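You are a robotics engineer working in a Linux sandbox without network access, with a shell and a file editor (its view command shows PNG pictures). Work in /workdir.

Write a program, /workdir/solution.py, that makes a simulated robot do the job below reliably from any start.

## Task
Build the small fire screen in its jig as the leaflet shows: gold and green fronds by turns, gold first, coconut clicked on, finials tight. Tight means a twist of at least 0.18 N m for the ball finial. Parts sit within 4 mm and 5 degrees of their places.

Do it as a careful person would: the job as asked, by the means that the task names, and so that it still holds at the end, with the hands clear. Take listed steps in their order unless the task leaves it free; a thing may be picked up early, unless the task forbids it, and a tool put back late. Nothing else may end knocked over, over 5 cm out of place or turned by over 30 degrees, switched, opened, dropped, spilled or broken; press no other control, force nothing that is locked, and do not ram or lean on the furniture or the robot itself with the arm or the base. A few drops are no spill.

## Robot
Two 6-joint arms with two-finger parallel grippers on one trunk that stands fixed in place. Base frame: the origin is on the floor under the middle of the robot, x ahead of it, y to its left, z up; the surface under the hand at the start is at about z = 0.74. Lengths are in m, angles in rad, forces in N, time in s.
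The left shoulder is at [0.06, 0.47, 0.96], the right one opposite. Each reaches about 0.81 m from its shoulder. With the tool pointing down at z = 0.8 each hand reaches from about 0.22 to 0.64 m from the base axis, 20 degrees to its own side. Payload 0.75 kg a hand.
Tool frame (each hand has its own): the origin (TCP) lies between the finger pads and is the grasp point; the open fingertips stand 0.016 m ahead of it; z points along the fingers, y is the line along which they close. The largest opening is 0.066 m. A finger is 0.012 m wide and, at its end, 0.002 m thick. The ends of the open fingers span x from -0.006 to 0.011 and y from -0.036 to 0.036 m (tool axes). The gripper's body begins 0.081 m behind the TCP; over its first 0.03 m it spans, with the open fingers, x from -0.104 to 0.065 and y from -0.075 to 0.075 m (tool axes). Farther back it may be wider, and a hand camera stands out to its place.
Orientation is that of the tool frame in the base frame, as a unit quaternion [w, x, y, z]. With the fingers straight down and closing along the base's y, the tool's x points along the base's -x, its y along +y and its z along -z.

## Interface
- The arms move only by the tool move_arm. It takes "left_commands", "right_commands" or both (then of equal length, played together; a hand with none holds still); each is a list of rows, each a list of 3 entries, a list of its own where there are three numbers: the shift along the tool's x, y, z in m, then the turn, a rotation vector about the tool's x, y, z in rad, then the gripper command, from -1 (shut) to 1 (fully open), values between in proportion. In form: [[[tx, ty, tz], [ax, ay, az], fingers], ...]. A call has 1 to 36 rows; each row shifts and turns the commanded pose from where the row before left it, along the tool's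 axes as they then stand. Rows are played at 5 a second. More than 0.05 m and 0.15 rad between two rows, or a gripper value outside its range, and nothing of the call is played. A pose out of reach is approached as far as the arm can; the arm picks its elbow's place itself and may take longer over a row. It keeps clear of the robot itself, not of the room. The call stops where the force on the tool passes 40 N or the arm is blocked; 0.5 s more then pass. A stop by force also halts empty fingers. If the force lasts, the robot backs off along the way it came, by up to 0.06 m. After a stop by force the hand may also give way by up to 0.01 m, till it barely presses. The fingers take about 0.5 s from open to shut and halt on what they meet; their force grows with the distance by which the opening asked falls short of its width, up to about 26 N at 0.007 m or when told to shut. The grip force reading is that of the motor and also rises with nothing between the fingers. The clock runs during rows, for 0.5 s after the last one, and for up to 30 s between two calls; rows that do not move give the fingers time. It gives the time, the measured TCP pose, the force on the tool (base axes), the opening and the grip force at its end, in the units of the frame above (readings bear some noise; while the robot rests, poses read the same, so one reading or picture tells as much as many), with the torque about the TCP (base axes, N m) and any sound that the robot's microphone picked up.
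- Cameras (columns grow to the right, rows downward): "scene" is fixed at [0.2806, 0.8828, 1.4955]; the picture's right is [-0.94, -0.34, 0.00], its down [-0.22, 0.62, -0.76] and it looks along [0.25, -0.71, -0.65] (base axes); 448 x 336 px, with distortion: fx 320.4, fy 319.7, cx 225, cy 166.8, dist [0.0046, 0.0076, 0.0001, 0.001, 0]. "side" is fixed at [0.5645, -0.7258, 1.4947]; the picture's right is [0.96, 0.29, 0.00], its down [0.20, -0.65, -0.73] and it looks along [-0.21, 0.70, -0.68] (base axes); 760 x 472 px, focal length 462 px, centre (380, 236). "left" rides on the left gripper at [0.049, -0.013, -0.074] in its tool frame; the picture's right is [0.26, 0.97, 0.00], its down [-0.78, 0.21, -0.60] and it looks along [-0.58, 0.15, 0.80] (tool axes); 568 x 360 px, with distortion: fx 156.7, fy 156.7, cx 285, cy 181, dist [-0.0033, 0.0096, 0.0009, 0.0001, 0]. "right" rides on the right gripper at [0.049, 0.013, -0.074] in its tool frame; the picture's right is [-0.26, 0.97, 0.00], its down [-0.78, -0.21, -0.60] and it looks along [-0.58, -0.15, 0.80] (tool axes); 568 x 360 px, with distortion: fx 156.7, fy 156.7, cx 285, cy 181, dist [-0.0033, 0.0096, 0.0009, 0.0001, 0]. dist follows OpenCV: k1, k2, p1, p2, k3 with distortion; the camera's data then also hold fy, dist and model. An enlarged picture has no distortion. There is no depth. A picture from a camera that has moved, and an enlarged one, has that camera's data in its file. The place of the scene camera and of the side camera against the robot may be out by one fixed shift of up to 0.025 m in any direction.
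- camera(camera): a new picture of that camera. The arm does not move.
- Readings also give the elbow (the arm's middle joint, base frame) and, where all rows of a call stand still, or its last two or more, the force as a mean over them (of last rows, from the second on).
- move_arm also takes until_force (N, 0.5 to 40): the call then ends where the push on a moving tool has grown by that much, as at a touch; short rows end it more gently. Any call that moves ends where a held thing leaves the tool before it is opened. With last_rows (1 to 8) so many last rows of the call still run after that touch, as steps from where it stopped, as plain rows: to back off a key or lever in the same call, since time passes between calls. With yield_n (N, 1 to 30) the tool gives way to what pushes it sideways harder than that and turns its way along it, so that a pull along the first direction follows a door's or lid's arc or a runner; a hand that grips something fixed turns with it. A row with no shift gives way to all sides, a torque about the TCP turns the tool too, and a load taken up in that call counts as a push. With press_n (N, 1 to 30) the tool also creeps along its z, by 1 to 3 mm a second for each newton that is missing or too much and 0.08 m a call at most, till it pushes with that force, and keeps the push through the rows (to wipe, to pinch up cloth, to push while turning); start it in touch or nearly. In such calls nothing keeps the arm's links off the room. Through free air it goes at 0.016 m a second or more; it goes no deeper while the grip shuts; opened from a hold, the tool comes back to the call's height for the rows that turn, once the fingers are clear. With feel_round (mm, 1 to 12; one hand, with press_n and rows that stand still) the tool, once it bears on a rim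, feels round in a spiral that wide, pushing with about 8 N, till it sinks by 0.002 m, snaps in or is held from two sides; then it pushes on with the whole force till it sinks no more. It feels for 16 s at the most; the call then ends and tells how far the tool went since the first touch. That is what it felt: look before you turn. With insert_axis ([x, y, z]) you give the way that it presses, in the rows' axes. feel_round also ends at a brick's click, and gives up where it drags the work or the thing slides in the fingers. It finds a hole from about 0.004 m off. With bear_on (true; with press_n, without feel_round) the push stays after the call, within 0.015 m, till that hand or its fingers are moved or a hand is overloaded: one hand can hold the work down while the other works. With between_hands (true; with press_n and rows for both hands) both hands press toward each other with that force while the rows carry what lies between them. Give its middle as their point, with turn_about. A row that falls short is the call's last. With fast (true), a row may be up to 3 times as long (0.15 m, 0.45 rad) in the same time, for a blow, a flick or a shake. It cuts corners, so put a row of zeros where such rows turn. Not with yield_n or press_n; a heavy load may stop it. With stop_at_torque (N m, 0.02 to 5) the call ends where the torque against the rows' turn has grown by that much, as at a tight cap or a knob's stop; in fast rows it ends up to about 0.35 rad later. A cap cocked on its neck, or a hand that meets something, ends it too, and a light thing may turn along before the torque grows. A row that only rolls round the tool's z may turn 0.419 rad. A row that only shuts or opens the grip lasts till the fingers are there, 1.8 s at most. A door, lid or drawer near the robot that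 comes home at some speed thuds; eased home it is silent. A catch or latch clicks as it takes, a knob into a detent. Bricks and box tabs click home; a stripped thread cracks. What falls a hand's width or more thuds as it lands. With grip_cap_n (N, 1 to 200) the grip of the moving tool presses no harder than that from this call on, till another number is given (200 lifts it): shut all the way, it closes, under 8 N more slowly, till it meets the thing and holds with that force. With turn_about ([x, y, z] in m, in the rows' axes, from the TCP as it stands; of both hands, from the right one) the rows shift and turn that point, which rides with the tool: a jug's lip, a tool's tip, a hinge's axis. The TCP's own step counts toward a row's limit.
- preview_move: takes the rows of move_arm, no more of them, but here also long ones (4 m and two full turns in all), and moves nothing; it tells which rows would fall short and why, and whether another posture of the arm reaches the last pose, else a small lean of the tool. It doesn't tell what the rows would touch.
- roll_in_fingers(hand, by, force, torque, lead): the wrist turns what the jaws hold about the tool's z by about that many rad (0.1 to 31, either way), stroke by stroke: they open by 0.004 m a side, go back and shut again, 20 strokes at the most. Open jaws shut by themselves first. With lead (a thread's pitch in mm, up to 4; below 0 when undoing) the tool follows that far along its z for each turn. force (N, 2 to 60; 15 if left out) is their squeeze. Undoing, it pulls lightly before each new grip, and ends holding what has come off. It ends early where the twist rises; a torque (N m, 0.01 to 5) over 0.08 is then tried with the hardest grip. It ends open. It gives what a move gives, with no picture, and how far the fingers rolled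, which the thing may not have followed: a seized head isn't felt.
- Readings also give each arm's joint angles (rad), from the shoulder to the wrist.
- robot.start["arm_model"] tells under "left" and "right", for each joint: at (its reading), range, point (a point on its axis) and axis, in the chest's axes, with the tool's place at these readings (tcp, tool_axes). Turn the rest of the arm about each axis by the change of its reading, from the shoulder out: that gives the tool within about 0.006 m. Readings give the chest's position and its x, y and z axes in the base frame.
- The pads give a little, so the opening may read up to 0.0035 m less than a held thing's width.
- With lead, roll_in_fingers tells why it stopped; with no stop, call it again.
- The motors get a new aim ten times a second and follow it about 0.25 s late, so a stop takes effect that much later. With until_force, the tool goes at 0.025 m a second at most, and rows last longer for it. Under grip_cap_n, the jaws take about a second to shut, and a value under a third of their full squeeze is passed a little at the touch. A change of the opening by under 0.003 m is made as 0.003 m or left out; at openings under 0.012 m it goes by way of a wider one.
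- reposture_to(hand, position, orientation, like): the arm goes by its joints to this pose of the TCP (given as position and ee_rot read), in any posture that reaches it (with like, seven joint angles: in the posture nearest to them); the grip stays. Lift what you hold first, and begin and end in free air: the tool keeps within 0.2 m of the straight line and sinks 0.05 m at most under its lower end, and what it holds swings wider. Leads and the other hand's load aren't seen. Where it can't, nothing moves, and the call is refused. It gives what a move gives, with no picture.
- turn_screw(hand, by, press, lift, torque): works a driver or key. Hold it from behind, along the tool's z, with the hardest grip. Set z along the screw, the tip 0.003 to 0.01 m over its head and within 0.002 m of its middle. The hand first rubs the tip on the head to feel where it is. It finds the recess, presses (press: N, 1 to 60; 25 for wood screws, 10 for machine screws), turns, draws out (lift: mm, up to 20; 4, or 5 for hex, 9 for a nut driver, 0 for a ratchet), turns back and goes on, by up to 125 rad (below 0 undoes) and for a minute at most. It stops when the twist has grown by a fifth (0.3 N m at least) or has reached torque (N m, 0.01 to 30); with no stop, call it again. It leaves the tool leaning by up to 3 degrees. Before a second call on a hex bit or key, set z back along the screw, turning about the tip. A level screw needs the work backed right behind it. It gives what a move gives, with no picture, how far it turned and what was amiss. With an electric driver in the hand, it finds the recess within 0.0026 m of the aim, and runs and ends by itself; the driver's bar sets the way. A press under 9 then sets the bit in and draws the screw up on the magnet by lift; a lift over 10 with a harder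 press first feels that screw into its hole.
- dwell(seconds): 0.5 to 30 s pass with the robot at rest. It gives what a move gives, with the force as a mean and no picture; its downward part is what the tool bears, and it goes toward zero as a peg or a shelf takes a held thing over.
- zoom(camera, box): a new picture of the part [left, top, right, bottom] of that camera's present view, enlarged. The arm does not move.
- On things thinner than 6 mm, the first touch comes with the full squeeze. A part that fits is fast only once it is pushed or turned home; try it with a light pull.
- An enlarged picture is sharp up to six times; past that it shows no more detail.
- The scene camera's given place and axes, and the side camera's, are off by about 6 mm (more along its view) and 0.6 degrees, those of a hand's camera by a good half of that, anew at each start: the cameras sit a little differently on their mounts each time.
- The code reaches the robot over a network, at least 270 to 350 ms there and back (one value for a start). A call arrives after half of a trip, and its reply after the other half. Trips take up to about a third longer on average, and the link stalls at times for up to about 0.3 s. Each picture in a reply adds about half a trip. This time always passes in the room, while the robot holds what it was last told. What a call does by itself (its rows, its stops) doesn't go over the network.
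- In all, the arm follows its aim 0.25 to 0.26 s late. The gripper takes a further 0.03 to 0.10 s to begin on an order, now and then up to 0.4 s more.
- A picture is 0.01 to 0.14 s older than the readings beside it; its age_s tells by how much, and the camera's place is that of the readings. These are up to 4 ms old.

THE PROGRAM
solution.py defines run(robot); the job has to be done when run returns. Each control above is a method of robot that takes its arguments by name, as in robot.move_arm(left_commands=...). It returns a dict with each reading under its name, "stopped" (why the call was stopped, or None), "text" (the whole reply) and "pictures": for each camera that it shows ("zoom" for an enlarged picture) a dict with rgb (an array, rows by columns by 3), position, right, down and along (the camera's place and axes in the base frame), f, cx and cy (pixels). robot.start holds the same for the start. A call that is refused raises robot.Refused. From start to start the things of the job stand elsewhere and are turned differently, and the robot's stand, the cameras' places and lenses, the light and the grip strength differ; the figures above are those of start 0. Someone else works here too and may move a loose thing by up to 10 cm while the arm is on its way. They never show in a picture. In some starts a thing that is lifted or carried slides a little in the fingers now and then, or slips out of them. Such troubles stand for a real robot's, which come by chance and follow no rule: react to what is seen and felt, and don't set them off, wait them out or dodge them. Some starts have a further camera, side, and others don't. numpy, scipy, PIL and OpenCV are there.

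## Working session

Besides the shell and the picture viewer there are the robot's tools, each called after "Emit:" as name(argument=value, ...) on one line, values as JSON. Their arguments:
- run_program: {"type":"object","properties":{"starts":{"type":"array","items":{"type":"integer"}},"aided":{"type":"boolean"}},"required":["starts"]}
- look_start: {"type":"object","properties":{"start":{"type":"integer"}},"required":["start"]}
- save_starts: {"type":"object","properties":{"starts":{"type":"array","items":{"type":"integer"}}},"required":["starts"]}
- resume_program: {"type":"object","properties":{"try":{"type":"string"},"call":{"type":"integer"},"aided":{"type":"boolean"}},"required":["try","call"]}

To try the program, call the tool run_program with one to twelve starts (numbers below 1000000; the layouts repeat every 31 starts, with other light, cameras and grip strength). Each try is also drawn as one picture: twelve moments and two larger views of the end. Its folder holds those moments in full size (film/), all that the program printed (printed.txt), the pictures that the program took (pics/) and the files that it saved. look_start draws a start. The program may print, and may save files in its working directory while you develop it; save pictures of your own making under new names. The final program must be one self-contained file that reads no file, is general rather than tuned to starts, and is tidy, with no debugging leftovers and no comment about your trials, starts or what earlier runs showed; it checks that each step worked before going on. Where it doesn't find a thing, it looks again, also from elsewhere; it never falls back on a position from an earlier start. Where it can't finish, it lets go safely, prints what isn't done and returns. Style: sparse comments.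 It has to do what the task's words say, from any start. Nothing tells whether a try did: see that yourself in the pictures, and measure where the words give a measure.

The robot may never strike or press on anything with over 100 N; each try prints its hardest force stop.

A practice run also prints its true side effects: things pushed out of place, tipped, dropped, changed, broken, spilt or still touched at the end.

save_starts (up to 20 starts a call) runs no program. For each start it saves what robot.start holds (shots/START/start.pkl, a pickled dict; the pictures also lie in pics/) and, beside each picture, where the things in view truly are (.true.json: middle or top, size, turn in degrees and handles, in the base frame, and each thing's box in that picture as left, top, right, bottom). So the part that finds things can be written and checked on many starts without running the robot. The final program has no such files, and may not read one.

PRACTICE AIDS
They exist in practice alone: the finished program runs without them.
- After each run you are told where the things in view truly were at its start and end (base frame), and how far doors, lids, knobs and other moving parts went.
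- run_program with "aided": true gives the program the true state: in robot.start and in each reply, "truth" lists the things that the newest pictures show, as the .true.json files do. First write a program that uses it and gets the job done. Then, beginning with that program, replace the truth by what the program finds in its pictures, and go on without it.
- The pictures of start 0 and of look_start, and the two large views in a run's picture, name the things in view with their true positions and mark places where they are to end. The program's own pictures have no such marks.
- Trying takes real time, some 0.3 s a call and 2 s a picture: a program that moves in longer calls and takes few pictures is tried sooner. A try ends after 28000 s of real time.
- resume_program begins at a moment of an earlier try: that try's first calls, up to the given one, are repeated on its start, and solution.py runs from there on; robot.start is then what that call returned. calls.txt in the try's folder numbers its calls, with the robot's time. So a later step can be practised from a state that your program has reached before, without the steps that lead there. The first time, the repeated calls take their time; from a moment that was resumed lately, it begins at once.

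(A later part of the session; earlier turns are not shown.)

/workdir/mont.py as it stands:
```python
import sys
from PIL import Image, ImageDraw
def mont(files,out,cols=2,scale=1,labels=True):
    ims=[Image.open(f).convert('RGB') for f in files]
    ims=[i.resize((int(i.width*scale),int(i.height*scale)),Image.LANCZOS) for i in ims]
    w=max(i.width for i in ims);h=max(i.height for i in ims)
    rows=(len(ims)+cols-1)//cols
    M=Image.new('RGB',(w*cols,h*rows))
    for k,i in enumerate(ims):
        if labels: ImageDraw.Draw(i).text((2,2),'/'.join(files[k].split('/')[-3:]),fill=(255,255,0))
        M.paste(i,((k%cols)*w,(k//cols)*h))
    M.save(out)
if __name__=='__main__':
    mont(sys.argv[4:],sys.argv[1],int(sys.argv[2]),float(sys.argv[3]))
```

```bash
cd /workdir; mkdir -p dev; cat > dev/ex.py <<'E'
import numpy as np, time, os, pickle, json
from scipy.spatial.transform import Rotation as Rot
L1,OFF,L2,L3=0.30585,0.19595,0.3,0.19974
SH={'left':np.array([0.06,0.47,0.96]),'right':np.array([0.06,-0.47,0.96])}
MIR={'left':np.array([-1,1,1,-1,1,-1.]),'right':np.ones(6)}
LO=np.array([-3.05,-1.81,0.04,-3.05,-1.83,-3.05]);HI=np.array([3.05,1.22,3.1,3.05,2.19,3.05])
def rx(a): c,s=np.cos(a),np.sin(a); return np.array([[1,0,0],[0,c,-s],[0,s,c]])
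def ry(a): c,s=np.cos(a),np.sin(a); return np.array([[c,0,s],[0,1,0],[-s,0,c]])
def rz(a): c,s=np.cos(a),np.sin(a); return np.array([[c,-s,0],[s,c,0],[0,0,1]])
def T(R=np.eye(3),p=(0,0,0)):
    M=np.eye(4);M[:3,:3]=R;M[:3,3]=p;return M
def fk(h,q):
    A=rz(q[0]); e=SH[h]+A@ry(q[1]+OFF)@[0,0,L1]
    B=A@ry(q[1]+q[2]); w=e+B[:,2]*L2
    R=B@rz(q[3])@ry(q[4])@rz(q[5])
    return T(R,w+R[:,2]*L3)
def ik(h,M,near=None):
    w=M[:3,3]-M[:3,2]*L3-SH[h]; r=np.hypot(w[0],w[1]); d=np.hypot(r,w[2])
    if d>L1+L2-0.002: return None
    q0=np.arctan2(w[1],w[0]); a=np.arctan2(r,w[2])
    u=a-np.arccos((L1*L1+d*d-L2*L2)/(2*L1*d)); f=a+np.arccos((L2*L2+d*d-L1*L1)/(2*L2*d))
    q1=u-OFF;q2=f-q1
    W=(rz(q0)@ry(f)).T@M[:3,:3]
    b=np.arccos(np.clip(W[2,2],-1,1)); a=np.arctan2(W[1,2],W[0,2]); c=np.arctan2(W[2,1],-W[2,0])
    wr=lambda x:(x+np.pi)%(2*np.pi)-np.pi
    S=[np.array([q0,q1,q2,a,b,c]),np.array([q0,q1,q2,wr(a+np.pi),-b,wr(c+np.pi)])]
    S=[s for s in S if (s>LO).all() and (s<HI).all()]
    if not S: return None
    near=np.zeros(6) if near is None else near
    return min(S,key=lambda s:np.abs(s-near).sum())
def quat(M):
    x,y,z,w=Rot.from_matrix(M[:3,:3]).as_quat(); return [w,x,y,z]
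def cam_T(p): return T(np.array([p['right'],p['down'],p['along']]).T,p['position'])
def orth(R):
    u,_,v=np.linalg.svd(R);return u@v
CAM={'left':T(orth(np.array([[0.26,0.97,0],[-0.78,0.21,-0.6],[-0.58,0.15,0.8]]).T),[0.049,-0.013,-0.074]),
     'right':T(orth(np.array([[-0.26,0.97,0],[-0.78,-0.21,-0.6],[-0.58,-0.15,0.8]]).T),[0.049,0.013,-0.074])}
def toolR(head,pitch,roll=0):
    "pitch: 0 down, pi/2 level"
    return rz(head)@ry(np.pi-pitch)@rz(roll)
class Ex:
    def __init__(s,robot):
        s.r=robot; s.last=robot.start; s.grip={'left':1,'right':1}; s.recs=[]; s.n=0
        s.f=open('log.txt','w'); s.t0=time.time(); s.num=int(os.getcwd().split('start')[-1].split('_')[0])
        s.log('begin',time.time())
        s.truth=robot.start.get('truth')
        s.cams={k:dict(v) for k,v in robot.start['pictures'].items()}
        s.cmd={h:s.pose(h) for h in SH}
        s.rec('start',{},robot.start)
    def log(s,*a): print(round(time.time()-s.t0,1),*a,file=s.f,flush=True)
    def rec(s,name,kw,r):
        if r.get('pictures') and name!='start': s.n+=1
        d={k:v for k,v in r.items() if k!='pictures'}
        d['pictures']={c:{k:v for k,v in p.items() if k!='rgb'} for c,p in r.get('pictures',{}).items()}
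        with open('calls.pkl','ab') as f: pickle.dump(dict(name=name,kw=kw,r=d,n=s.n,cmd={h:v.copy() for h,v in s.cmd.items()},wall=time.time()-s.t0),f)
    def call(s,name,**kw):
        r=getattr(s.r,name)(**kw)
        if 'left_position' in r: s.last=r
        if r.get('truth'): s.truth=r['truth']
        if r['stopped']: s.log('STOP',name,r['stopped'])
        s.rec(name,kw,r); return r
    def pose(s,h):
        w,x,y,z=s.last[h+'_ee_rot']; return T(Rot.from_quat([x,y,z,w]).as_matrix(),s.last[h+'_position'])
    def q(s,h): return np.delete(s.last[h+'_joint angles'],2)*MIR[h]
    def rows(s,h,poses):
        out=[];c=s.cmd[h]
        for M in poses:
            D=np.linalg.inv(c)@M; c=M
            out.append([D[:3,3].tolist(),Rot.from_matrix(D[:3,:3]).as_rotvec().tolist(),s.grip[h]])
        s.cmd[h]=c
        return out
    def play(s,h,poses,**kw):
        for i in range(0,len(poses),36):
            r=s.call('move_arm',**{h+'_commands':s.rows(h,poses[i:i+36])},**kw)
            if r['stopped']: s.cmd[h]=s.pose(h); break
        return r
    def line(s,h,M,step=0.03,**kw):
        c=s.cmd[h]; d=M[:3,3]-c[:3,3]; w=Rot.from_matrix(M[:3,:3]@c[:3,:3].T).as_rotvec()
        n=int(max(np.linalg.norm(d)/step,np.linalg.norm(w)/0.12))+1
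        return s.play(h,[T(Rot.from_rotvec(w*k/n).as_matrix()@c[:3,:3],c[:3,3]+d*k/n) for k in range(1,n+1)],**kw)
    def jump(s,h,M,near=None):
        q=ik(h,M,near)
        if q is None: s.log('no ik',h,M[:3,3]); return None
        s.cmd[h]=M
        try: return s.call('reposture_to',hand=h,position=M[:3,3].tolist(),orientation=quat(M),like=np.insert(q*MIR[h],2,0).tolist())
        except s.r.Refused as e: s.log('refused',e); s.cmd[h]=s.pose(h)
    def setgrip(s,h,g,n=1):
        s.grip[h]=g; return s.play(h,[s.cmd[h]]*n)
    def shot(s,c,tag=''):
        r=s.call('camera',camera=c); s.log('pic',s.n,c,tag); return r['pictures'][c]
    def zoom(s,c,pt,k,tag=''):
        p=s.cams[c]; C=s.pose(c)@CAM[c] if c in SH else cam_T(p)
        H,W=p['rgb'].shape[:2]
        v=(np.linalg.inv(C)@np.append(pt,1))[:3]; u=np.array([p['cx'],p['cy']])+p['f']*v[:2]/v[2]
        hw=np.array([W,H])/2/k; u=np.clip(u,hw,[W,H]-hw)
        r=s.call('zoom',camera=c,box=[int(round(x)) for x in (*(u-hw),*(u+hw))]); s.log('pic',s.n,c,k,tag); return r['pictures']['zoom']
    def th(s,name): return [t for t in s.truth if t['name']==name]
E
cat > dev/e1.py <<'E'
from ex import *
def park(e):
    for h,sg in (('left',1),('right',-1)):
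        M=e.cmd[h].copy(); M[2,3]=1.12; e.line(h,M)
        e.jump(h,T(toolR(sg*1.3,0.3),[0.13,sg*0.75,1.15]))
def fixed(e):
    park(e)
    for c in ('side','scene'):
        e.shot(c)
    for t in e.truth:
        c=np.array(t['centre']); n=t['name']
        if 'rail' in n:
            if 'sock' in n:
                for dy in(-.13,0,.13): e.zoom('side',c+[-.02,dy,0],6,n)
                for dy in(-.14,0,.14): e.zoom('side',c+[.15,dy,-.04],6,'jig')
                e.zoom('side',c+[-.05,-.3,-.04],6,'finials')
        elif 'panel' in n:
            for dx in (-.08,.08):
                for dz in (-.06,.06): e.zoom('side',c+[dx,0,dz],6,n)
        elif n=='copper upright':
            for dz in (-.06,.06): e.zoom('side',c+[0,0,dz],6,n)
        else: e.zoom('side',c,6,n)
    for c in ('side','scene'):
        for y in (-.4,-.15,.1,.35,.58): e.zoom(c,[.5,y,.8],3,'sweep')
def calib(e,h):
    park(e); sg=1 if h=='left' else -1
    for c in ('side','scene'):
        e.shot(c)
        for y in (-.35,.1,.5): e.zoom(c,[.55,y,.8],2,'sweep')
    rng=np.random.default_rng(e.num)
    e.jump(h,T(toolR(0,0.3),[0.35,sg*0.45,1.15])); e.setgrip(h,1)
    k=0
    while k<45:
        p=np.array([rng.uniform(.33,.6),0.1+sg*rng.uniform(-.05,.45),rng.uniform(1.04,1.15)])
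        d=p-SH[h]; head=np.arctan2(d[1],d[0])
        M=T(toolR(head+rng.uniform(-.6,.6),rng.uniform(0,0.6),rng.choice([0,2.6,-2.6,1.5,-1.5])+rng.uniform(-.4,.4)),p)
        C=M@CAM[h]
        if C[2,2]>-0.55: continue
        g=C[:3,3]+C[:3,2]*(0.75-C[2,3])/C[2,2]
        if not(.4<g[0]<.8 and -.35<g[1]<.45): continue
        if ik(h,M) is None: continue
        if e.jump(h,M) is None: continue
        e.setgrip(h,1,2); e.shot(h,'cal'); k+=1
def fric(e):
    h='right'
    for M in (T(toolR(0.7,0.0),[0.42,-0.12,0.95]),T(toolR(0.9,1.1),[0.5,0.1,0.95])):
        N=e.cmd['left'].copy();N[2,3]=1.12;e.line('left',N); e.jump('left',T(toolR(0,0.3),[0.35,0.45,1.15]))
        e.jump(h,M)
        for i in range(3): e.setgrip(h,1,3)
        for ax in range(3):
            for d in [1]*6+[-1]*12+[1]*6:
                N=e.cmd[h].copy(); N[ax,3]+=d*0.001; e.play(h,[N,N,N])
def grip(e):
    N=e.cmd['left'].copy();N[2,3]=1.12;e.line('left',N); e.jump('left',T(toolR(0,0.3),[0.35,0.5,1.15]))
    h='right'
    C=cam_T(e.cams['side'])
    p=np.array([.45,-.15,1.08]); v=p-C[:3,3]; v/=np.linalg.norm(v)
    z=np.array([1,.3,0.]); z-=v*(v@z); z/=np.linalg.norm(z)
    for g in (1,-1):
        e.setgrip(h,g)
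        for roll in (0,1.57,-1.57,2.9):
            R=np.array([v,np.cross(z,v),z]).T@rz(roll)
            if e.jump(h,T(R,p)) is None: continue
            e.zoom('side',p-z*.12,1.6,f'grip {g} {roll}'); e.zoom('side',p-z*.04,4,f'grip {g} {roll}')
    e.jump(h,T(toolR(0,1.0),[.6,-.2,1.15]))
    for g in (1,.5,0,-.5,-1):
        e.setgrip(h,g,3); e.shot(h,f'g{g}'); e.zoom(h,e.pose(h)[:3,3],3,f'g{g}')
def run(robot):
    e=Ex(robot)
    if e.num in (0,6,12,13): fixed(e)
    if e.num in (1,): calib(e,'left')
    if e.num in (2,): calib(e,'right')
    if e.num==5: fric(e)
    if e.num==3: grip(e)
    e.log('end',time.time())
E
cat > solution.py <<'E'
import sys; sys.path.insert(0,'/workdir/dev')
from e1 import run
E
cd dev; python3 -c "
from ex import *
import pickle
for s in range(3):
  d=pickle.load(open(f'../shots/{s}/start.pkl','rb'))
  for h in SH:
    m=d['arm_model'][h];q=np.delete(m['at'],2)*MIR[h]
    M=fk(h,q);print((M[:3,3]-[0,0,.96]-m['tcp']).round(4),np.abs(M[:3,:3].T-m['tool_axes']).max().round(4),(ik(h,M)-q).round(4), (M[:3,3]-d[h+'_position']).round(4))
    C=np.linalg.inv(M)@cam_T(d['pictures'][h]); print(C[:3].round(4).tolist(), d['pictures'][h]['f'],d['pictures'][h]['rgb'].shape)
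for s in range(40):
  d=pickle.load(open(f'../shots/{s}/start.pkl','rb'))
  print(s,[(c,p['position'].round(2).tolist(),p['f'],p['rgb'].shape[:2]) for c,p in d['pictures'].items() if c in('scene','side')],d['pictures']['left']['f'])
"
```

```text
[-0.0001 -0.     -0.0001] 0.001 [ 0. -0.  0. -0. -0. -0.] [ 0.0001 -0.      0.    ]
[[0.257, -0.7754, -0.5769, 0.0481], [0.9663, 0.2071, 0.1522, -0.0132], [0.0014, -0.5966, 0.8025, -0.0738]] 156.7 (360, 568, 3)
[-0.0001  0.      0.    ] 0.0009 [ 0. -0.  0.  0. -0. -0.] [-0.0003 -0.0002  0.0001]
[[-0.2564, -0.7756, -0.5768, 0.0488], [0.9665, -0.2052, -0.1539, 0.0123], [0.0011, -0.5968, 0.8023, -0.0737]] 156.7 (360, 568, 3)
[-0.0002 -0.     -0.0001] 0.0009 [ 0.  0. -0. -0.  0. -0.] [-0.0001  0.0002 -0.0001]
[[0.2554, -0.7763, -0.5764, 0.0482], [0.9668, 0.2045, 0.153, -0.0122], [-0.0008, -0.5964, 0.8027, -0.0728]] 156.7 (360, 568, 3)
[-0.0001  0.     -0.    ] 0.0009 [-0.  0.  0. -0.  0. -0.] [-0.0001  0.0001 -0.    ]
[[-0.2581, -0.7758, -0.5759, 0.0485], [0.9661, -0.2075, -0.1535, 0.0138], [-0.0005, -0.596, 0.803, -0.0738]] 156.7 (360, 568, 3)
[-0.0001 -0.0001  0.0001] 0.0008 [ 0. -0.  0.  0.  0.  0.] [-0.0002 -0.0001 -0.    ]
[[0.2573, -0.7755, -0.5764, 0.0481], [0.9663, 0.206, 0.1542, -0.0126], [-0.0007, -0.5967, 0.8024, -0.0733]] 156.7 (360, 568, 3)
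[-0.     -0.0001 -0.    ] 0.0008 [-0. -0.  0. -0. -0. -0.] [-0.     -0.0003 -0.0001]
[[-0.2561, -0.7756, -0.5769, 0.0478], [0.9666, -0.2058, -0.1525, 0.013], [-0.0005, -0.5968, 0.8026, -0.0735]] 156.7 (360, 568, 3)
0 [('scene', [0.28, 0.88, 1.5], 320.4, (336, 448)), ('side', [0.56, -0.73, 1.49], 461.9, (472, 760))] 156.7
1 [('scene', [-0.4, 1.12, 1.95], 449.1, (336, 448)), ('side', [0.38, -0.9, 1.52], 426.0, (472, 760))] 156.7
2 [('scene', [0.18, 0.54, 1.73], 275.4, (336, 448)), ('side', [0.2, -0.69, 1.61], 395.1, (472, 760))] 156.7
3 [('scene', [-0.04, 0.83, 1.92], 401.1, (336, 448)), ('side', [0.87, -0.77, 1.92], 562.0, (472, 760))] 156.7
4 [('scene', [0.26, -0.56, 1.69], 270.9, (336, 448)), ('side', [0.02, 0.44, 1.69], 538.0, (472, 760))] 156.7
5 [('scene', [0.36, 0.82, 1.48], 289.7, (336, 448)), ('side', [0.79, -0.67, 2.01], 554.6, (472, 760))] 156.7
6 [('scene', [0.75, -0.69, 1.58], 295.2, (336, 448)), ('side', [0.1, 0.87, 1.47], 527.2, (472, 760))] 156.7
7 [('scene', [0.05, -0.65, 1.77], 279.4, (336, 448)), ('side', [-0.11, 0.72, 2.04], 616.6, (472, 760))] 156.7
8 [('scene', [-0.65, 1.02, 1.9], 449.1, (336, 448)), ('side', [0.79, -0.69, 1.52], 513.5, (472, 760))] 156.7
9 [('scene', [-0.17, 0.69, 2.03], 442.8, (336, 448)), ('side', [-0.07, -0.41, 2.03], 648.4, (472, 760))] 156.7
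10 [('scene', [0.28, -0.64, 1.7], 270.5, (336, 448)), ('side', [-0.16, 0.54, 2.05], 648.4, (472, 760))] 156.7
11 [('scene', [0.84, -0.7, 1.45], 336.0, (336, 448)), ('side', [0.17, -0.77, 1.45], 451.0, (472, 760))] 156.7
12 [('scene', [0.16, 0.61, 1.74], 282.1, (336, 448)), ('side', [0.75, -0.65, 1.64], 437.9, (472, 760))] 156.7
13 [('scene', [0.14, 0.8, 1.56], 284.6, (336, 448)), ('side', [0.81, -0.69, 1.56], 428.7, (472, 760))] 156.7
14 [('scene', [-0.04, 0.64, 1.99], 441.0, (336, 448)), ('side', [0.41, -0.6, 1.71], 396.4, (472, 760))] 156.7
15 [('scene', [0.1, -0.7, 1.57], 316.0, (336, 448)), ('side', [0.68, -0.73, 1.57], 437.4, (472, 760))] 156.7
16 [('scene', [0.06, -1.02, 1.9], 407.5, (336, 448)), ('side', [0.81, -0.74, 1.67], 504.4, (472, 760))] 156.7
17 [('scene', [0.18, 0.91, 1.42], 374.7, (336, 448)), ('side', [-0.01, 1.54, 1.78], 648.4, (472, 760))] 156.7
18 [('scene', [0.11, 0.85, 1.44], 315.3, (336, 448)), ('side', [0.82, -1.0, 1.62], 648.4, (472, 760))] 156.7
19 [('scene', [-0.27, 0.68, 2.15], 424.7, (336, 448)), ('side', [0.25, -0.63, 1.76], 396.1, (472, 760))] 156.7
20 [('scene', [0.28, -0.86, 1.43], 326.5, (336, 448)), ('side', [0.17, -1.49, 1.82], 648.4, (472, 760))] 156.7
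21 [('scene', [0.12, -0.92, 1.84], 449.1, (336, 448)), ('side', [0.83, -0.73, 1.48], 436.6, (472, 760))] 156.7
22 [('scene', [0.16, -1.01, 1.81], 423.5, (336, 448)), ('side', [0.76, -0.61, 1.66], 459.6, (472, 760))] 156.7
23 [('scene', [0.16, -0.52, 1.65], 315.5, (336, 448)), ('side', [0.69, -0.75, 1.47], 441.4, (472, 760))] 156.7
24 [('scene', [0.11, 1.27, 1.58], 449.1, (336, 448)), ('side', [0.65, -0.66, 1.52], 446.1, (472, 760))] 156.7
25 [('scene', [0.33, -0.73, 1.58], 274.1, (336, 448)), ('side', [-0.21, -1.03, 2.16], 648.4, (472, 760))] 156.7
26 [('scene', [-0.0, 0.5, 1.69], 324.6, (336, 448)), ('side', [0.65, -0.64, 1.69], 412.6, (472, 760))] 156.7
27 [('scene', [0.18, -0.8, 1.44], 320.7, (336, 448)), ('side', [0.08, -1.11, 2.22], 648.4, (472, 760))] 156.7
28 [('scene', [0.35, -0.55, 1.69], 275.1, (336, 448)), ('side', [-0.2, 0.57, 1.95], 648.4, (472, 760))] 156.7
29 [('scene', [-0.44, -1.04, 2.02], 449.1, (336, 448)), ('side', [0.81, -0.68, 1.55], 422.7, (472, 760))] 156.7
30 [('scene', [0.11, -0.83, 1.96], 394.0, (336, 448)), ('side', [0.87, -0.87, 1.87], 648.4, (472, 760))] 156.7
31 [('scene', [0.32, 0.93, 1.42], 343.6, (336, 448)), ('side', [0.76, -0.52, 1.64], 469.5, (472, 760))] 156.7
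32 [('scene', [-0.16, 0.68, 1.92], 449.1, (336, 448)), ('side', [0.78, -0.87, 1.51], 522.2, (472, 760))] 156.7
33 [('scene', [0.02, -1.25, 2.08], 449.1, (336, 448)), ('side', [0.78, -0.68, 1.58], 515.4, (472, 760))] 156.7
34 [('scene', [0.01, 0.45, 1.75], 345.5, (336, 448)), ('side', [0.82, -0.39, 1.75], 438.2, (472, 760))] 156.7
35 [('scene', [0.34, 0.86, 1.43], 338.1, (336, 448)), ('side', [0.65, -1.1, 1.61], 648.4, (472, 760))] 156.7
36 [('scene', [0.16, 0.77, 1.5], 294.4, (336, 448)), ('side', [-0.11, -1.16, 2.09], 648.4, (472, 760))] 156.7
37 [('scene', [0.27, -0.7, 1.63], 288.7, (336, 448)), ('side', [-0.64, 0.82, 2.13], 648.4, (472, 760))] 156.7
38 [('scene', [0.23, -0.54, 1.67], 302.7, (336, 448)), ('side', [-0.09, 1.1, 2.24], 648.4, (472, 760))] 156.7
39 [('scene', [0.27, -0.59, 1.7], 272.0, (336, 448)), ('side', [0.66, 0.82, 1.54], 461.7, (472, 760))] 156.7
```

Emit:
run_program(starts=[0,6,12,13,1,2,5,3], aided=true)

```text
start 0: the program ran to its end; ended at 33 s after 42 calls; force stops 0; side effects: none; picture: runs/005_start0/film.png
truly, at the start (base frame, m): socketed copper rail middle [0.369, 0.1, 0.796], turned -90.0 degrees; plain copper rail middle [0.3, 0.1, 0.782], turned -90.0 degrees; arched foot middle [0.414, -0.328, 0.805], turned -94.0 degrees; copper upright middle [0.548, -0.339, 0.875], turned -94.0 degrees; arched foot middle [0.451, -0.419, 0.796], turned 96.0 degrees; copper upright middle [0.594, -0.397, 0.875], turned -94.0 degrees; brass mesh panel middle [0.543, 0.591, 0.859], turned 0.0 degrees; palm trunk middle [0.489, 0.145, 0.76], turned -179.0 degrees; drooping gold frond middle [0.572, 0.363, 0.813], turned -92.0 degrees; arching gold frond middle [0.507, 0.389, 0.799], turned -92.0 degrees; rising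 gold frond middle [0.437, 0.395, 0.794], turned -92.0 degrees; upright gold frond middle [0.371, 0.379, 0.816], turned -92.0 degrees; drooping green frond middle [0.647, -0.175, 0.813], turned -94.0 degrees; arching green frond middle [0.581, -0.194, 0.799], turned -94.0 degrees; rising green frond middle [0.51, -0.193, 0.794], turned -94.0 degrees; upright green frond middle [0.446, -0.17, 0.816], turned -94.0 degrees
truly, at the end (base frame, m): socketed copper rail middle [0.369, 0.1, 0.796], turned -90.0 degrees; plain copper rail middle [0.3, 0.1, 0.782], turned -90.0 degrees; arched foot middle [0.414, -0.328, 0.805], turned -94.0 degrees; copper upright middle [0.548, -0.339, 0.875], turned -94.0 degrees; arched foot middle [0.451, -0.419, 0.796], turned 96.0 degrees; copper upright middle [0.594, -0.397, 0.875], turned -94.0 degrees; brass mesh panel middle [0.543, 0.591, 0.859], turned 0.0 degrees; palm trunk middle [0.489, 0.145, 0.76], turned -179.0 degrees; drooping gold frond middle [0.572, 0.363, 0.813], turned -92.0 degrees; arching gold frond middle [0.507, 0.389, 0.799], turned -92.0 degrees; rising gold frond middle [0.437, 0.395, 0.794], turned -92.0 degrees; upright gold frond middle [0.371, 0.379, 0.816], turned -92.0 degrees; drooping green frond middle [0.647, -0.175, 0.813], turned -94.0 degrees; arching green frond middle [0.581, -0.194, 0.799], turned -94.0 degrees; rising green frond middle [0.51, -0.193, 0.794], turned -94.0 degrees; upright green frond middle [0.446, -0.17, 0.816], turned -94.0 degrees

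start 6: the program ran to its end; ended at 25 s after 42 calls; force stops 0; side effects: none; picture: runs/005_start6/film.png
truly, at the start (base frame, m): socketed copper rail middle [0.389, 0.11, 0.796], turned -90.0 degrees; plain copper rail middle [0.32, 0.11, 0.782], turned -90.0 degrees; arched foot middle [0.281, -0.353, 0.787], turned -174.0 degrees; copper upright middle [0.616, -0.34, 0.875], turned -90.0 degrees; arched foot middle [0.494, -0.478, 0.752], turned -179.0 degrees; copper upright middle [0.666, -0.395, 0.875], turned -90.0 degrees; brass mesh panel middle [0.519, 0.6, 0.859], turned -13.0 degrees; palm trunk middle [0.496, 0.238, 0.761], turned 170.0 degrees; drooping gold frond middle [0.598, 0.369, 0.813], turned -90.0 degrees; arching gold frond middle [0.533, 0.393, 0.799], turned -90.0 degrees; rising gold frond middle [0.462, 0.397, 0.794], turned -90.0 degrees; upright gold frond middle [0.397, 0.379, 0.816], turned -90.0 degrees; drooping green frond middle [0.636, -0.193, 0.813], turned -96.0 degrees; arching green frond middle [0.569, -0.211, 0.799], turned -96.0 degrees; rising green frond middle [0.498, -0.207, 0.794], turned -96.0 degrees; upright green frond middle [0.436, -0.183, 0.816], turned -96.0 degrees
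truly, at the end (base frame, m): socketed copper rail middle [0.389, 0.11, 0.796], turned -90.0 degrees; plain copper rail middle [0.32, 0.11, 0.782], turned -90.0 degrees; arched foot middle [0.281, -0.353, 0.787], turned -174.0 degrees; copper upright middle [0.616, -0.34, 0.875], turned -90.0 degrees; arched foot middle [0.494, -0.478, 0.752], turned -179.0 degrees; copper upright middle [0.666, -0.395, 0.875], turned -90.0 degrees; brass mesh panel middle [0.519, 0.6, 0.859], turned -13.0 degrees; palm trunk middle [0.496, 0.238, 0.761], turned 170.0 degrees; drooping gold frond middle [0.598, 0.369, 0.813], turned -90.0 degrees; arching gold frond middle [0.533, 0.393, 0.799], turned -90.0 degrees; rising gold frond middle [0.462, 0.397, 0.794], turned -90.0 degrees; upright gold frond middle [0.397, 0.379, 0.816], turned -90.0 degrees; drooping green frond middle [0.636, -0.193, 0.813], turned -96.0 degrees; arching green frond middle [0.569, -0.211, 0.799], turned -96.0 degrees; rising green frond middle [0.498, -0.207, 0.794], turned -96.0 degrees; upright green frond middle [0.436, -0.183, 0.816], turned -96.0 degrees

start 12: the program ran to its end; ended at 33 s after 42 calls; force stops 0; side effects: none; picture: runs/005_start12/film.png
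truly, at the start (base frame, m): socketed copper rail middle [0.384, 0.126, 0.796], turned -92.0 degrees; plain copper rail middle [0.315, 0.128, 0.782], turned -92.0 degrees; arched foot middle [0.597, -0.424, 0.787], turned -101.0 degrees; copper upright middle [0.53, -0.315, 0.875], turned -90.0 degrees; arched foot middle [0.396, -0.485, 0.752], turned -161.0 degrees; copper upright middle [0.58, -0.37, 0.875], turned -90.0 degrees; brass mesh panel middle [0.506, 0.608, 0.859], turned 0.0 degrees; palm trunk middle [0.372, 0.515, 0.75], turned 123.0 degrees; drooping gold frond middle [0.609, 0.381, 0.813], turned -88.0 degrees; arching gold frond middle [0.543, 0.402, 0.799], turned -88.0 degrees; rising gold frond middle [0.472, 0.402, 0.794], turned -88.0 degrees; upright gold frond middle [0.408, 0.381, 0.816], turned -87.0 degrees; drooping green frond middle [0.642, -0.139, 0.813], turned -79.0 degrees; arching green frond middle [0.582, -0.174, 0.799], turned -79.0 degrees; rising green frond middle [0.513, -0.191, 0.794], turned -79.0 degrees; upright green frond middle [0.446, -0.185, 0.816], turned -79.0 degrees
truly, at the end (base frame, m): socketed copper rail middle [0.384, 0.126, 0.796], turned -92.0 degrees; plain copper rail middle [0.315, 0.128, 0.782], turned -92.0 degrees; arched foot middle [0.597, -0.424, 0.787], turned -101.0 degrees; copper upright middle [0.53, -0.315, 0.875], turned -90.0 degrees; arched foot middle [0.396, -0.485, 0.752], turned -161.0 degrees; copper upright middle [0.58, -0.37, 0.875], turned -90.0 degrees; brass mesh panel middle [0.506, 0.608, 0.859], turned 0.0 degrees; palm trunk middle [0.372, 0.515, 0.75], turned 123.0 degrees; drooping gold frond middle [0.609, 0.381, 0.813], turned -88.0 degrees; arching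 gold frond middle [0.543, 0.402, 0.799], turned -88.0 degrees; rising gold frond middle [0.472, 0.402, 0.794], turned -88.0 degrees; upright gold frond middle [0.408, 0.381, 0.816], turned -87.0 degrees; drooping green frond middle [0.642, -0.139, 0.813], turned -79.0 degrees; arching green frond middle [0.582, -0.174, 0.799], turned -79.0 degrees; rising green frond middle [0.513, -0.191, 0.794], turned -79.0 degrees; upright green frond middle [0.446, -0.185, 0.816], turned -79.0 degrees

start 13: the program ran to its end; ended at 30 s after 42 calls; force stops 0; side effects: none; picture: runs/005_start13/film.png
truly, at the start (base frame, m): socketed copper rail middle [0.374, 0.159, 0.796], turned -91.0 degrees; plain copper rail middle [0.306, 0.16, 0.782], turned -91.0 degrees; arched foot middle [0.725, -0.332, 0.796], turned -96.0 degrees; copper upright middle [0.574, -0.293, 0.875], turned -85.0 degrees; arched foot middle [0.479, -0.452, 0.755], turned -64.0 degrees; copper upright middle [0.628, -0.343, 0.875], turned -85.0 degrees; brass mesh panel middle [0.443, 0.626, 0.859], turned 1.0 degrees; palm trunk middle [0.485, 0.196, 0.759], turned 69.0 degrees; drooping gold frond middle [0.596, 0.411, 0.813], turned -92.0 degrees; arching gold frond middle [0.532, 0.437, 0.799], turned -92.0 degrees; rising gold frond middle [0.461, 0.443, 0.794], turned -92.0 degrees; upright gold frond middle [0.396, 0.427, 0.816], turned -92.0 degrees; drooping green frond middle [0.628, -0.131, 0.813], turned -94.0 degrees; arching green frond middle [0.562, -0.151, 0.799], turned -94.0 degrees; rising green frond middle [0.491, -0.15, 0.794], turned -94.0 degrees; upright green frond middle [0.427, -0.128, 0.816], turned -94.0 degrees
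truly, at the end (base frame, m): socketed copper rail middle [0.374, 0.159, 0.796], turned -91.0 degrees; plain copper rail middle [0.306, 0.16, 0.782], turned -91.0 degrees; arched foot middle [0.725, -0.332, 0.796], turned -96.0 degrees; copper upright middle [0.574, -0.293, 0.875], turned -85.0 degrees; arched foot middle [0.479, -0.452, 0.755], turned -64.0 degrees; copper upright middle [0.628, -0.343, 0.875], turned -85.0 degrees; brass mesh panel middle [0.443, 0.626, 0.859], turned 1.0 degrees; palm trunk middle [0.485, 0.196, 0.759], turned 69.0 degrees; drooping gold frond middle [0.596, 0.411, 0.813], turned -92.0 degrees; arching gold frond middle [0.532, 0.437, 0.799], turned -92.0 degrees; rising gold frond middle [0.461, 0.443, 0.794], turned -92.0 degrees; upright gold frond middle [0.396, 0.427, 0.816], turned -92.0 degrees; drooping green frond middle [0.628, -0.131, 0.813], turned -94.0 degrees; arching green frond middle [0.562, -0.151, 0.799], turned -94.0 degrees; rising green frond middle [0.491, -0.15, 0.794], turned -94.0 degrees; upright green frond middle [0.427, -0.128, 0.816], turned -94.0 degrees

start 1: the program ran to its end; ended at 221 s after 149 calls; force stops 0; side effects: none; picture: runs/005_start1/film.png
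truly, at the start (base frame, m): socketed copper rail middle [0.422, 0.014, 0.796], turned -93.0 degrees; plain copper rail middle [0.354, 0.017, 0.782], turned -93.0 degrees; arched foot middle [0.497, -0.526, 0.804], turned 176.0 degrees; copper upright middle [0.59, -0.447, 0.875], turned -97.0 degrees; arched foot middle [0.449, -0.561, 0.796], turned 175.0 degrees; copper upright middle [0.633, -0.508, 0.875], turned -97.0 degrees; brass mesh panel middle [0.524, 0.436, 0.859], turned 2.0 degrees; palm trunk middle [0.584, 0.509, 0.76], turned 166.0 degrees; drooping gold frond middle [0.648, 0.269, 0.813], turned -90.0 degrees; arching gold frond middle [0.583, 0.293, 0.799], turned -90.0 degrees; rising gold frond middle [0.512, 0.297, 0.794], turned -90.0 degrees; upright gold frond middle [0.447, 0.279, 0.816], turned -90.0 degrees; drooping green frond middle [0.637, -0.253, 0.813], turned -89.0 degrees; arching green frond middle [0.572, -0.277, 0.799], turned -90.0 degrees; rising green frond middle [0.501, -0.282, 0.794], turned -89.0 degrees; upright green frond middle [0.437, -0.264, 0.816], turned -90.0 degrees
truly, at the end (base frame, m): socketed copper rail middle [0.422, 0.014, 0.796], turned -93.0 degrees; plain copper rail middle [0.354, 0.017, 0.782], turned -93.0 degrees; arched foot middle [0.497, -0.526, 0.804], turned 176.0 degrees; copper upright middle [0.59, -0.447, 0.875], turned -97.0 degrees; arched foot middle [0.449, -0.561, 0.796], turned 175.0 degrees; copper upright middle [0.633, -0.508, 0.875], turned -97.0 degrees; brass mesh panel middle [0.524, 0.436, 0.859], turned 2.0 degrees; palm trunk middle [0.584, 0.509, 0.76], turned 166.0 degrees; drooping gold frond middle [0.648, 0.269, 0.813], turned -90.0 degrees; arching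 gold frond middle [0.583, 0.293, 0.799], turned -90.0 degrees; rising gold frond middle [0.512, 0.297, 0.794], turned -90.0 degrees; upright gold frond middle [0.447, 0.279, 0.816], turned -90.0 degrees; drooping green frond middle [0.637, -0.253, 0.813], turned -89.0 degrees; arching green frond middle [0.572, -0.277, 0.799], turned -90.0 degrees; rising green frond middle [0.501, -0.282, 0.794], turned -89.0 degrees; upright green frond middle [0.437, -0.264, 0.816], turned -90.0 degrees

start 2: the program ran to its end; ended at 222 s after 149 calls; force stops 0; side effects: none; picture: runs/005_start2/film.png
truly, at the start (base frame, m): socketed copper rail middle [0.383, -0.003, 0.796], turned -89.0 degrees; plain copper rail middle [0.314, -0.005, 0.782], turned -89.0 degrees; arched foot middle [0.348, -0.528, 0.787], turned 94.0 degrees; copper upright middle [0.548, -0.409, 0.875], turned -91.0 degrees; arched foot middle [0.412, -0.462, 0.805], turned -91.0 degrees; copper upright middle [0.597, -0.464, 0.875], turned -91.0 degrees; brass mesh panel middle [0.464, 0.497, 0.859], turned 14.0 degrees; palm trunk middle [0.477, -0.003, 0.761], turned -57.0 degrees; drooping gold frond middle [0.58, 0.27, 0.813], turned -87.0 degrees; arching gold frond middle [0.514, 0.29, 0.799], turned -87.0 degrees; rising gold frond middle [0.442, 0.29, 0.794], turned -87.0 degrees; upright gold frond middle [0.379, 0.268, 0.816], turned -87.0 degrees; drooping green frond middle [0.613, -0.267, 0.813], turned -92.0 degrees; arching green frond middle [0.547, -0.289, 0.799], turned -92.0 degrees; rising green frond middle [0.476, -0.29, 0.794], turned -92.0 degrees; upright green frond middle [0.412, -0.27, 0.816], turned -92.0 degrees
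truly, at the end (base frame, m): socketed copper rail middle [0.383, -0.003, 0.796], turned -89.0 degrees; plain copper rail middle [0.314, -0.005, 0.782], turned -89.0 degrees; arched foot middle [0.348, -0.528, 0.787], turned 94.0 degrees; copper upright middle [0.548, -0.409, 0.875], turned -91.0 degrees; arched foot middle [0.412, -0.462, 0.805], turned -91.0 degrees; copper upright middle [0.597, -0.464, 0.875], turned -91.0 degrees; brass mesh panel middle [0.464, 0.497, 0.859], turned 14.0 degrees; palm trunk middle [0.477, -0.003, 0.761], turned -57.0 degrees; drooping gold frond middle [0.58, 0.27, 0.813], turned -87.0 degrees; arching gold frond middle [0.514, 0.29, 0.799], turned -87.0 degrees; rising gold frond middle [0.442, 0.29, 0.794], turned -87.0 degrees; upright gold frond middle [0.379, 0.268, 0.816], turned -87.0 degrees; drooping green frond middle [0.613, -0.267, 0.813], turned -92.0 degrees; arching green frond middle [0.547, -0.289, 0.799], turned -92.0 degrees; rising green frond middle [0.476, -0.29, 0.794], turned -92.0 degrees; upright green frond middle [0.412, -0.27, 0.816], turned -92.0 degrees

start 5: the program ran to its end; ended at 224 s after 156 calls; force stops 0; side effects: none; picture: runs/005_start5/film.png
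truly, at the start (base frame, m): socketed copper rail middle [0.375, 0.118, 0.796], turned -92.0 degrees; plain copper rail middle [0.306, 0.12, 0.782], turned -92.0 degrees; arched foot middle [0.424, -0.347, 0.805], turned -106.0 degrees; copper upright middle [0.554, -0.384, 0.875], turned -106.0 degrees; arched foot middle [0.449, -0.475, 0.787], turned -124.0 degrees; copper upright middle [0.587, -0.451, 0.875], turned -106.0 degrees; brass mesh panel middle [0.436, 0.55, 0.859], turned 1.0 degrees; palm trunk middle [0.331, 0.495, 0.76], turned 157.0 degrees; drooping gold frond middle [0.584, 0.38, 0.813], turned -91.0 degrees; arching gold frond middle [0.519, 0.405, 0.799], turned -91.0 degrees; rising gold frond middle [0.448, 0.41, 0.794], turned -91.0 degrees; upright gold frond middle [0.383, 0.392, 0.816], turned -91.0 degrees; drooping green frond middle [0.596, -0.172, 0.813], turned -93.0 degrees; arching green frond middle [0.53, -0.193, 0.799], turned -93.0 degrees; rising green frond middle [0.459, -0.192, 0.794], turned -93.0 degrees; upright green frond middle [0.395, -0.171, 0.816], turned -93.0 degrees
truly, at the end (base frame, m): socketed copper rail middle [0.375, 0.118, 0.796], turned -92.0 degrees; plain copper rail middle [0.306, 0.12, 0.782], turned -92.0 degrees; arched foot middle [0.424, -0.347, 0.805], turned -106.0 degrees; copper upright middle [0.554, -0.384, 0.875], turned -106.0 degrees; arched foot middle [0.449, -0.475, 0.787], turned -124.0 degrees; copper upright middle [0.587, -0.451, 0.875], turned -106.0 degrees; brass mesh panel middle [0.436, 0.55, 0.859], turned 1.0 degrees; palm trunk middle [0.331, 0.495, 0.76], turned 157.0 degrees; drooping gold frond middle [0.584, 0.38, 0.813], turned -91.0 degrees; arching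 gold frond middle [0.519, 0.405, 0.799], turned -91.0 degrees; rising gold frond middle [0.448, 0.41, 0.794], turned -91.0 degrees; upright gold frond middle [0.383, 0.392, 0.816], turned -91.0 degrees; drooping green frond middle [0.596, -0.172, 0.813], turned -93.0 degrees; arching green frond middle [0.53, -0.193, 0.799], turned -93.0 degrees; rising green frond middle [0.459, -0.192, 0.794], turned -93.0 degrees; upright green frond middle [0.395, -0.171, 0.816], turned -93.0 degrees

start 3: the program ran to its end; ended at 56 s after 44 calls; force stops 0; side effects: none; picture: runs/005_start3/film.png
truly, at the start (base frame, m): socketed copper rail middle [0.374, 0.106, 0.796], turned -91.0 degrees; plain copper rail middle [0.305, 0.107, 0.782], turned -91.0 degrees; arched foot middle [0.436, -0.377, 0.805], turned -69.0 degrees; copper upright middle [0.562, -0.328, 0.875], turned -69.0 degrees; arched foot middle [0.521, -0.454, 0.796], turned 146.0 degrees; copper upright middle [0.628, -0.361, 0.875], turned -69.0 degrees; brass mesh panel middle [0.444, 0.559, 0.859], turned 9.0 degrees; palm trunk middle [0.462, 0.12, 0.76], turned -168.0 degrees; drooping gold frond middle [0.598, 0.369, 0.813], turned -90.0 degrees; arching gold frond middle [0.533, 0.393, 0.799], turned -90.0 degrees; rising gold frond middle [0.462, 0.397, 0.794], turned -90.0 degrees; upright gold frond middle [0.397, 0.379, 0.816], turned -90.0 degrees; drooping green frond middle [0.599, -0.156, 0.813], turned -90.0 degrees; arching green frond middle [0.534, -0.18, 0.799], turned -90.0 degrees; rising green frond middle [0.463, -0.183, 0.794], turned -90.0 degrees; upright green frond middle [0.398, -0.165, 0.816], turned -90.0 degrees
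truly, at the end (base frame, m): socketed copper rail middle [0.374, 0.106, 0.796], turned -91.0 degrees; plain copper rail middle [0.305, 0.107, 0.782], turned -91.0 degrees; arched foot middle [0.436, -0.377, 0.805], turned -69.0 degrees; copper upright middle [0.562, -0.328, 0.875], turned -69.0 degrees; arched foot middle [0.521, -0.454, 0.796], turned 146.0 degrees; copper upright middle [0.628, -0.361, 0.875], turned -69.0 degrees; brass mesh panel middle [0.444, 0.559, 0.859], turned 9.0 degrees; palm trunk middle [0.462, 0.12, 0.76], turned -168.0 degrees; drooping gold frond middle [0.598, 0.369, 0.813], turned -90.0 degrees; arching gold frond middle [0.533, 0.393, 0.799], turned -90.0 degrees; rising gold frond middle [0.462, 0.397, 0.794], turned -90.0 degrees; upright gold frond middle [0.397, 0.379, 0.816], turned -90.0 degrees; drooping green frond middle [0.599, -0.156, 0.813], turned -90.0 degrees; arching green frond middle [0.534, -0.18, 0.799], turned -90.0 degrees; rising green frond middle [0.463, -0.183, 0.794], turned -90.0 degrees; upright green frond middle [0.398, -0.165, 0.816], turned -90.0 degrees
```

```bash
cd /workdir; for d in runs/005*; do echo $d; grep -E "begin|end|STOP|refus|no ik" $d/log.txt | cut -c1-200; done
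```

```text
runs/005_start0
0.0 begin 1798070583.1447992
75.0 end 1798070658.176997
runs/005_start1
0.0 begin 1798070628.702833
277.0 end 1798070905.6600628
runs/005_start12
0.0 begin 1798070627.1743226
62.7 end 1798070689.90182
runs/005_start13
0.0 begin 1798070627.041163
62.8 end 1798070689.8418293
runs/005_start2
0.0 begin 1798070628.6015701
273.7 end 1798070902.2823424
runs/005_start3
0.0 begin 1798070583.4365997
85.5 end 1798070668.8920274
runs/005_start5
0.0 begin 1798070583.0195613
228.5 end 1798070811.5614572
runs/005_start6
0.0 begin 1798070584.2253642
64.1 end 1798070648.312297
```

```bash
cd /workdir; grep pic runs/005_start0/log.txt | cut -d' ' -f3- | tr '\n' ';'; ls runs/005_start0/pics | head -12; P=runs/005_start0/pics; python3 mont.py v/a.png 2 1 $P/00{3,4,5,6,7,8}_zoom.png;  python3 mont.py v/b.png 2 1 $P/0{09,10,11,12,13,14}_zoom.png
```

```text
1 side ;2 scene ;3 side 6 socketed copper rail;4 side 6 socketed copper rail;5 side 6 socketed copper rail;6 side 6 jig;7 side 6 jig;8 side 6 jig;9 side 6 finials;10 side 6 arched foot;11 side 6 copper upright;12 side 6 copper upright;13 side 6 arched foot;14 side 6 copper upright;15 side 6 copper upright;16 side 6 brass mesh panel;17 side 6 brass mesh panel;18 side 6 brass mesh panel;19 side 6 brass mesh panel;20 side 6 palm trunk;21 side 6 drooping gold frond;22 side 6 arching gold frond;23 side 6 rising gold frond;24 side 6 upright gold frond;25 side 6 drooping green frond;26 side 6 arching green frond;27 side 6 rising green frond;28 side 6 upright green frond;29 side 3 sweep;30 side 3 sweep;31 side 3 sweep;32 side 3 sweep;33 side 3 sweep;34 scene 3 sweep;35 scene 3 sweep;36 scene 3 sweep;37 scene 3 sweep;38 scene 3 sweep;000_left.json
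000_left.png
000_right.json
000_right.png
000_scene.json
000_scene.png
000_side.json
000_side.png
007_side.json
007_side.png
008_scene.json
008_scene.pngTraceback (most recent call last):
  File "/workdir/mont.py", line 14, in <module>
    mont(sys.argv[4:],sys.argv[1],int(sys.argv[2]),float(sys.argv[3]))
    ~~~~^^^^^^^^^^^^^^^^^^^^^^^^^^^^^^^^^^^^^^^^^^^^^^^^^^^^^^^^^^^^^^
  File "/workdir/mont.py", line 4, in mont
    ims=[Image.open(f).convert('RGB') for f in files]
         ~~~~~~~~~~^^^
    fp = builtins.open(filename, "rb")
FileNotFoundError: [Errno 2] No such file or directory: 'runs/005_start0/pics/003_zoom.png'
```

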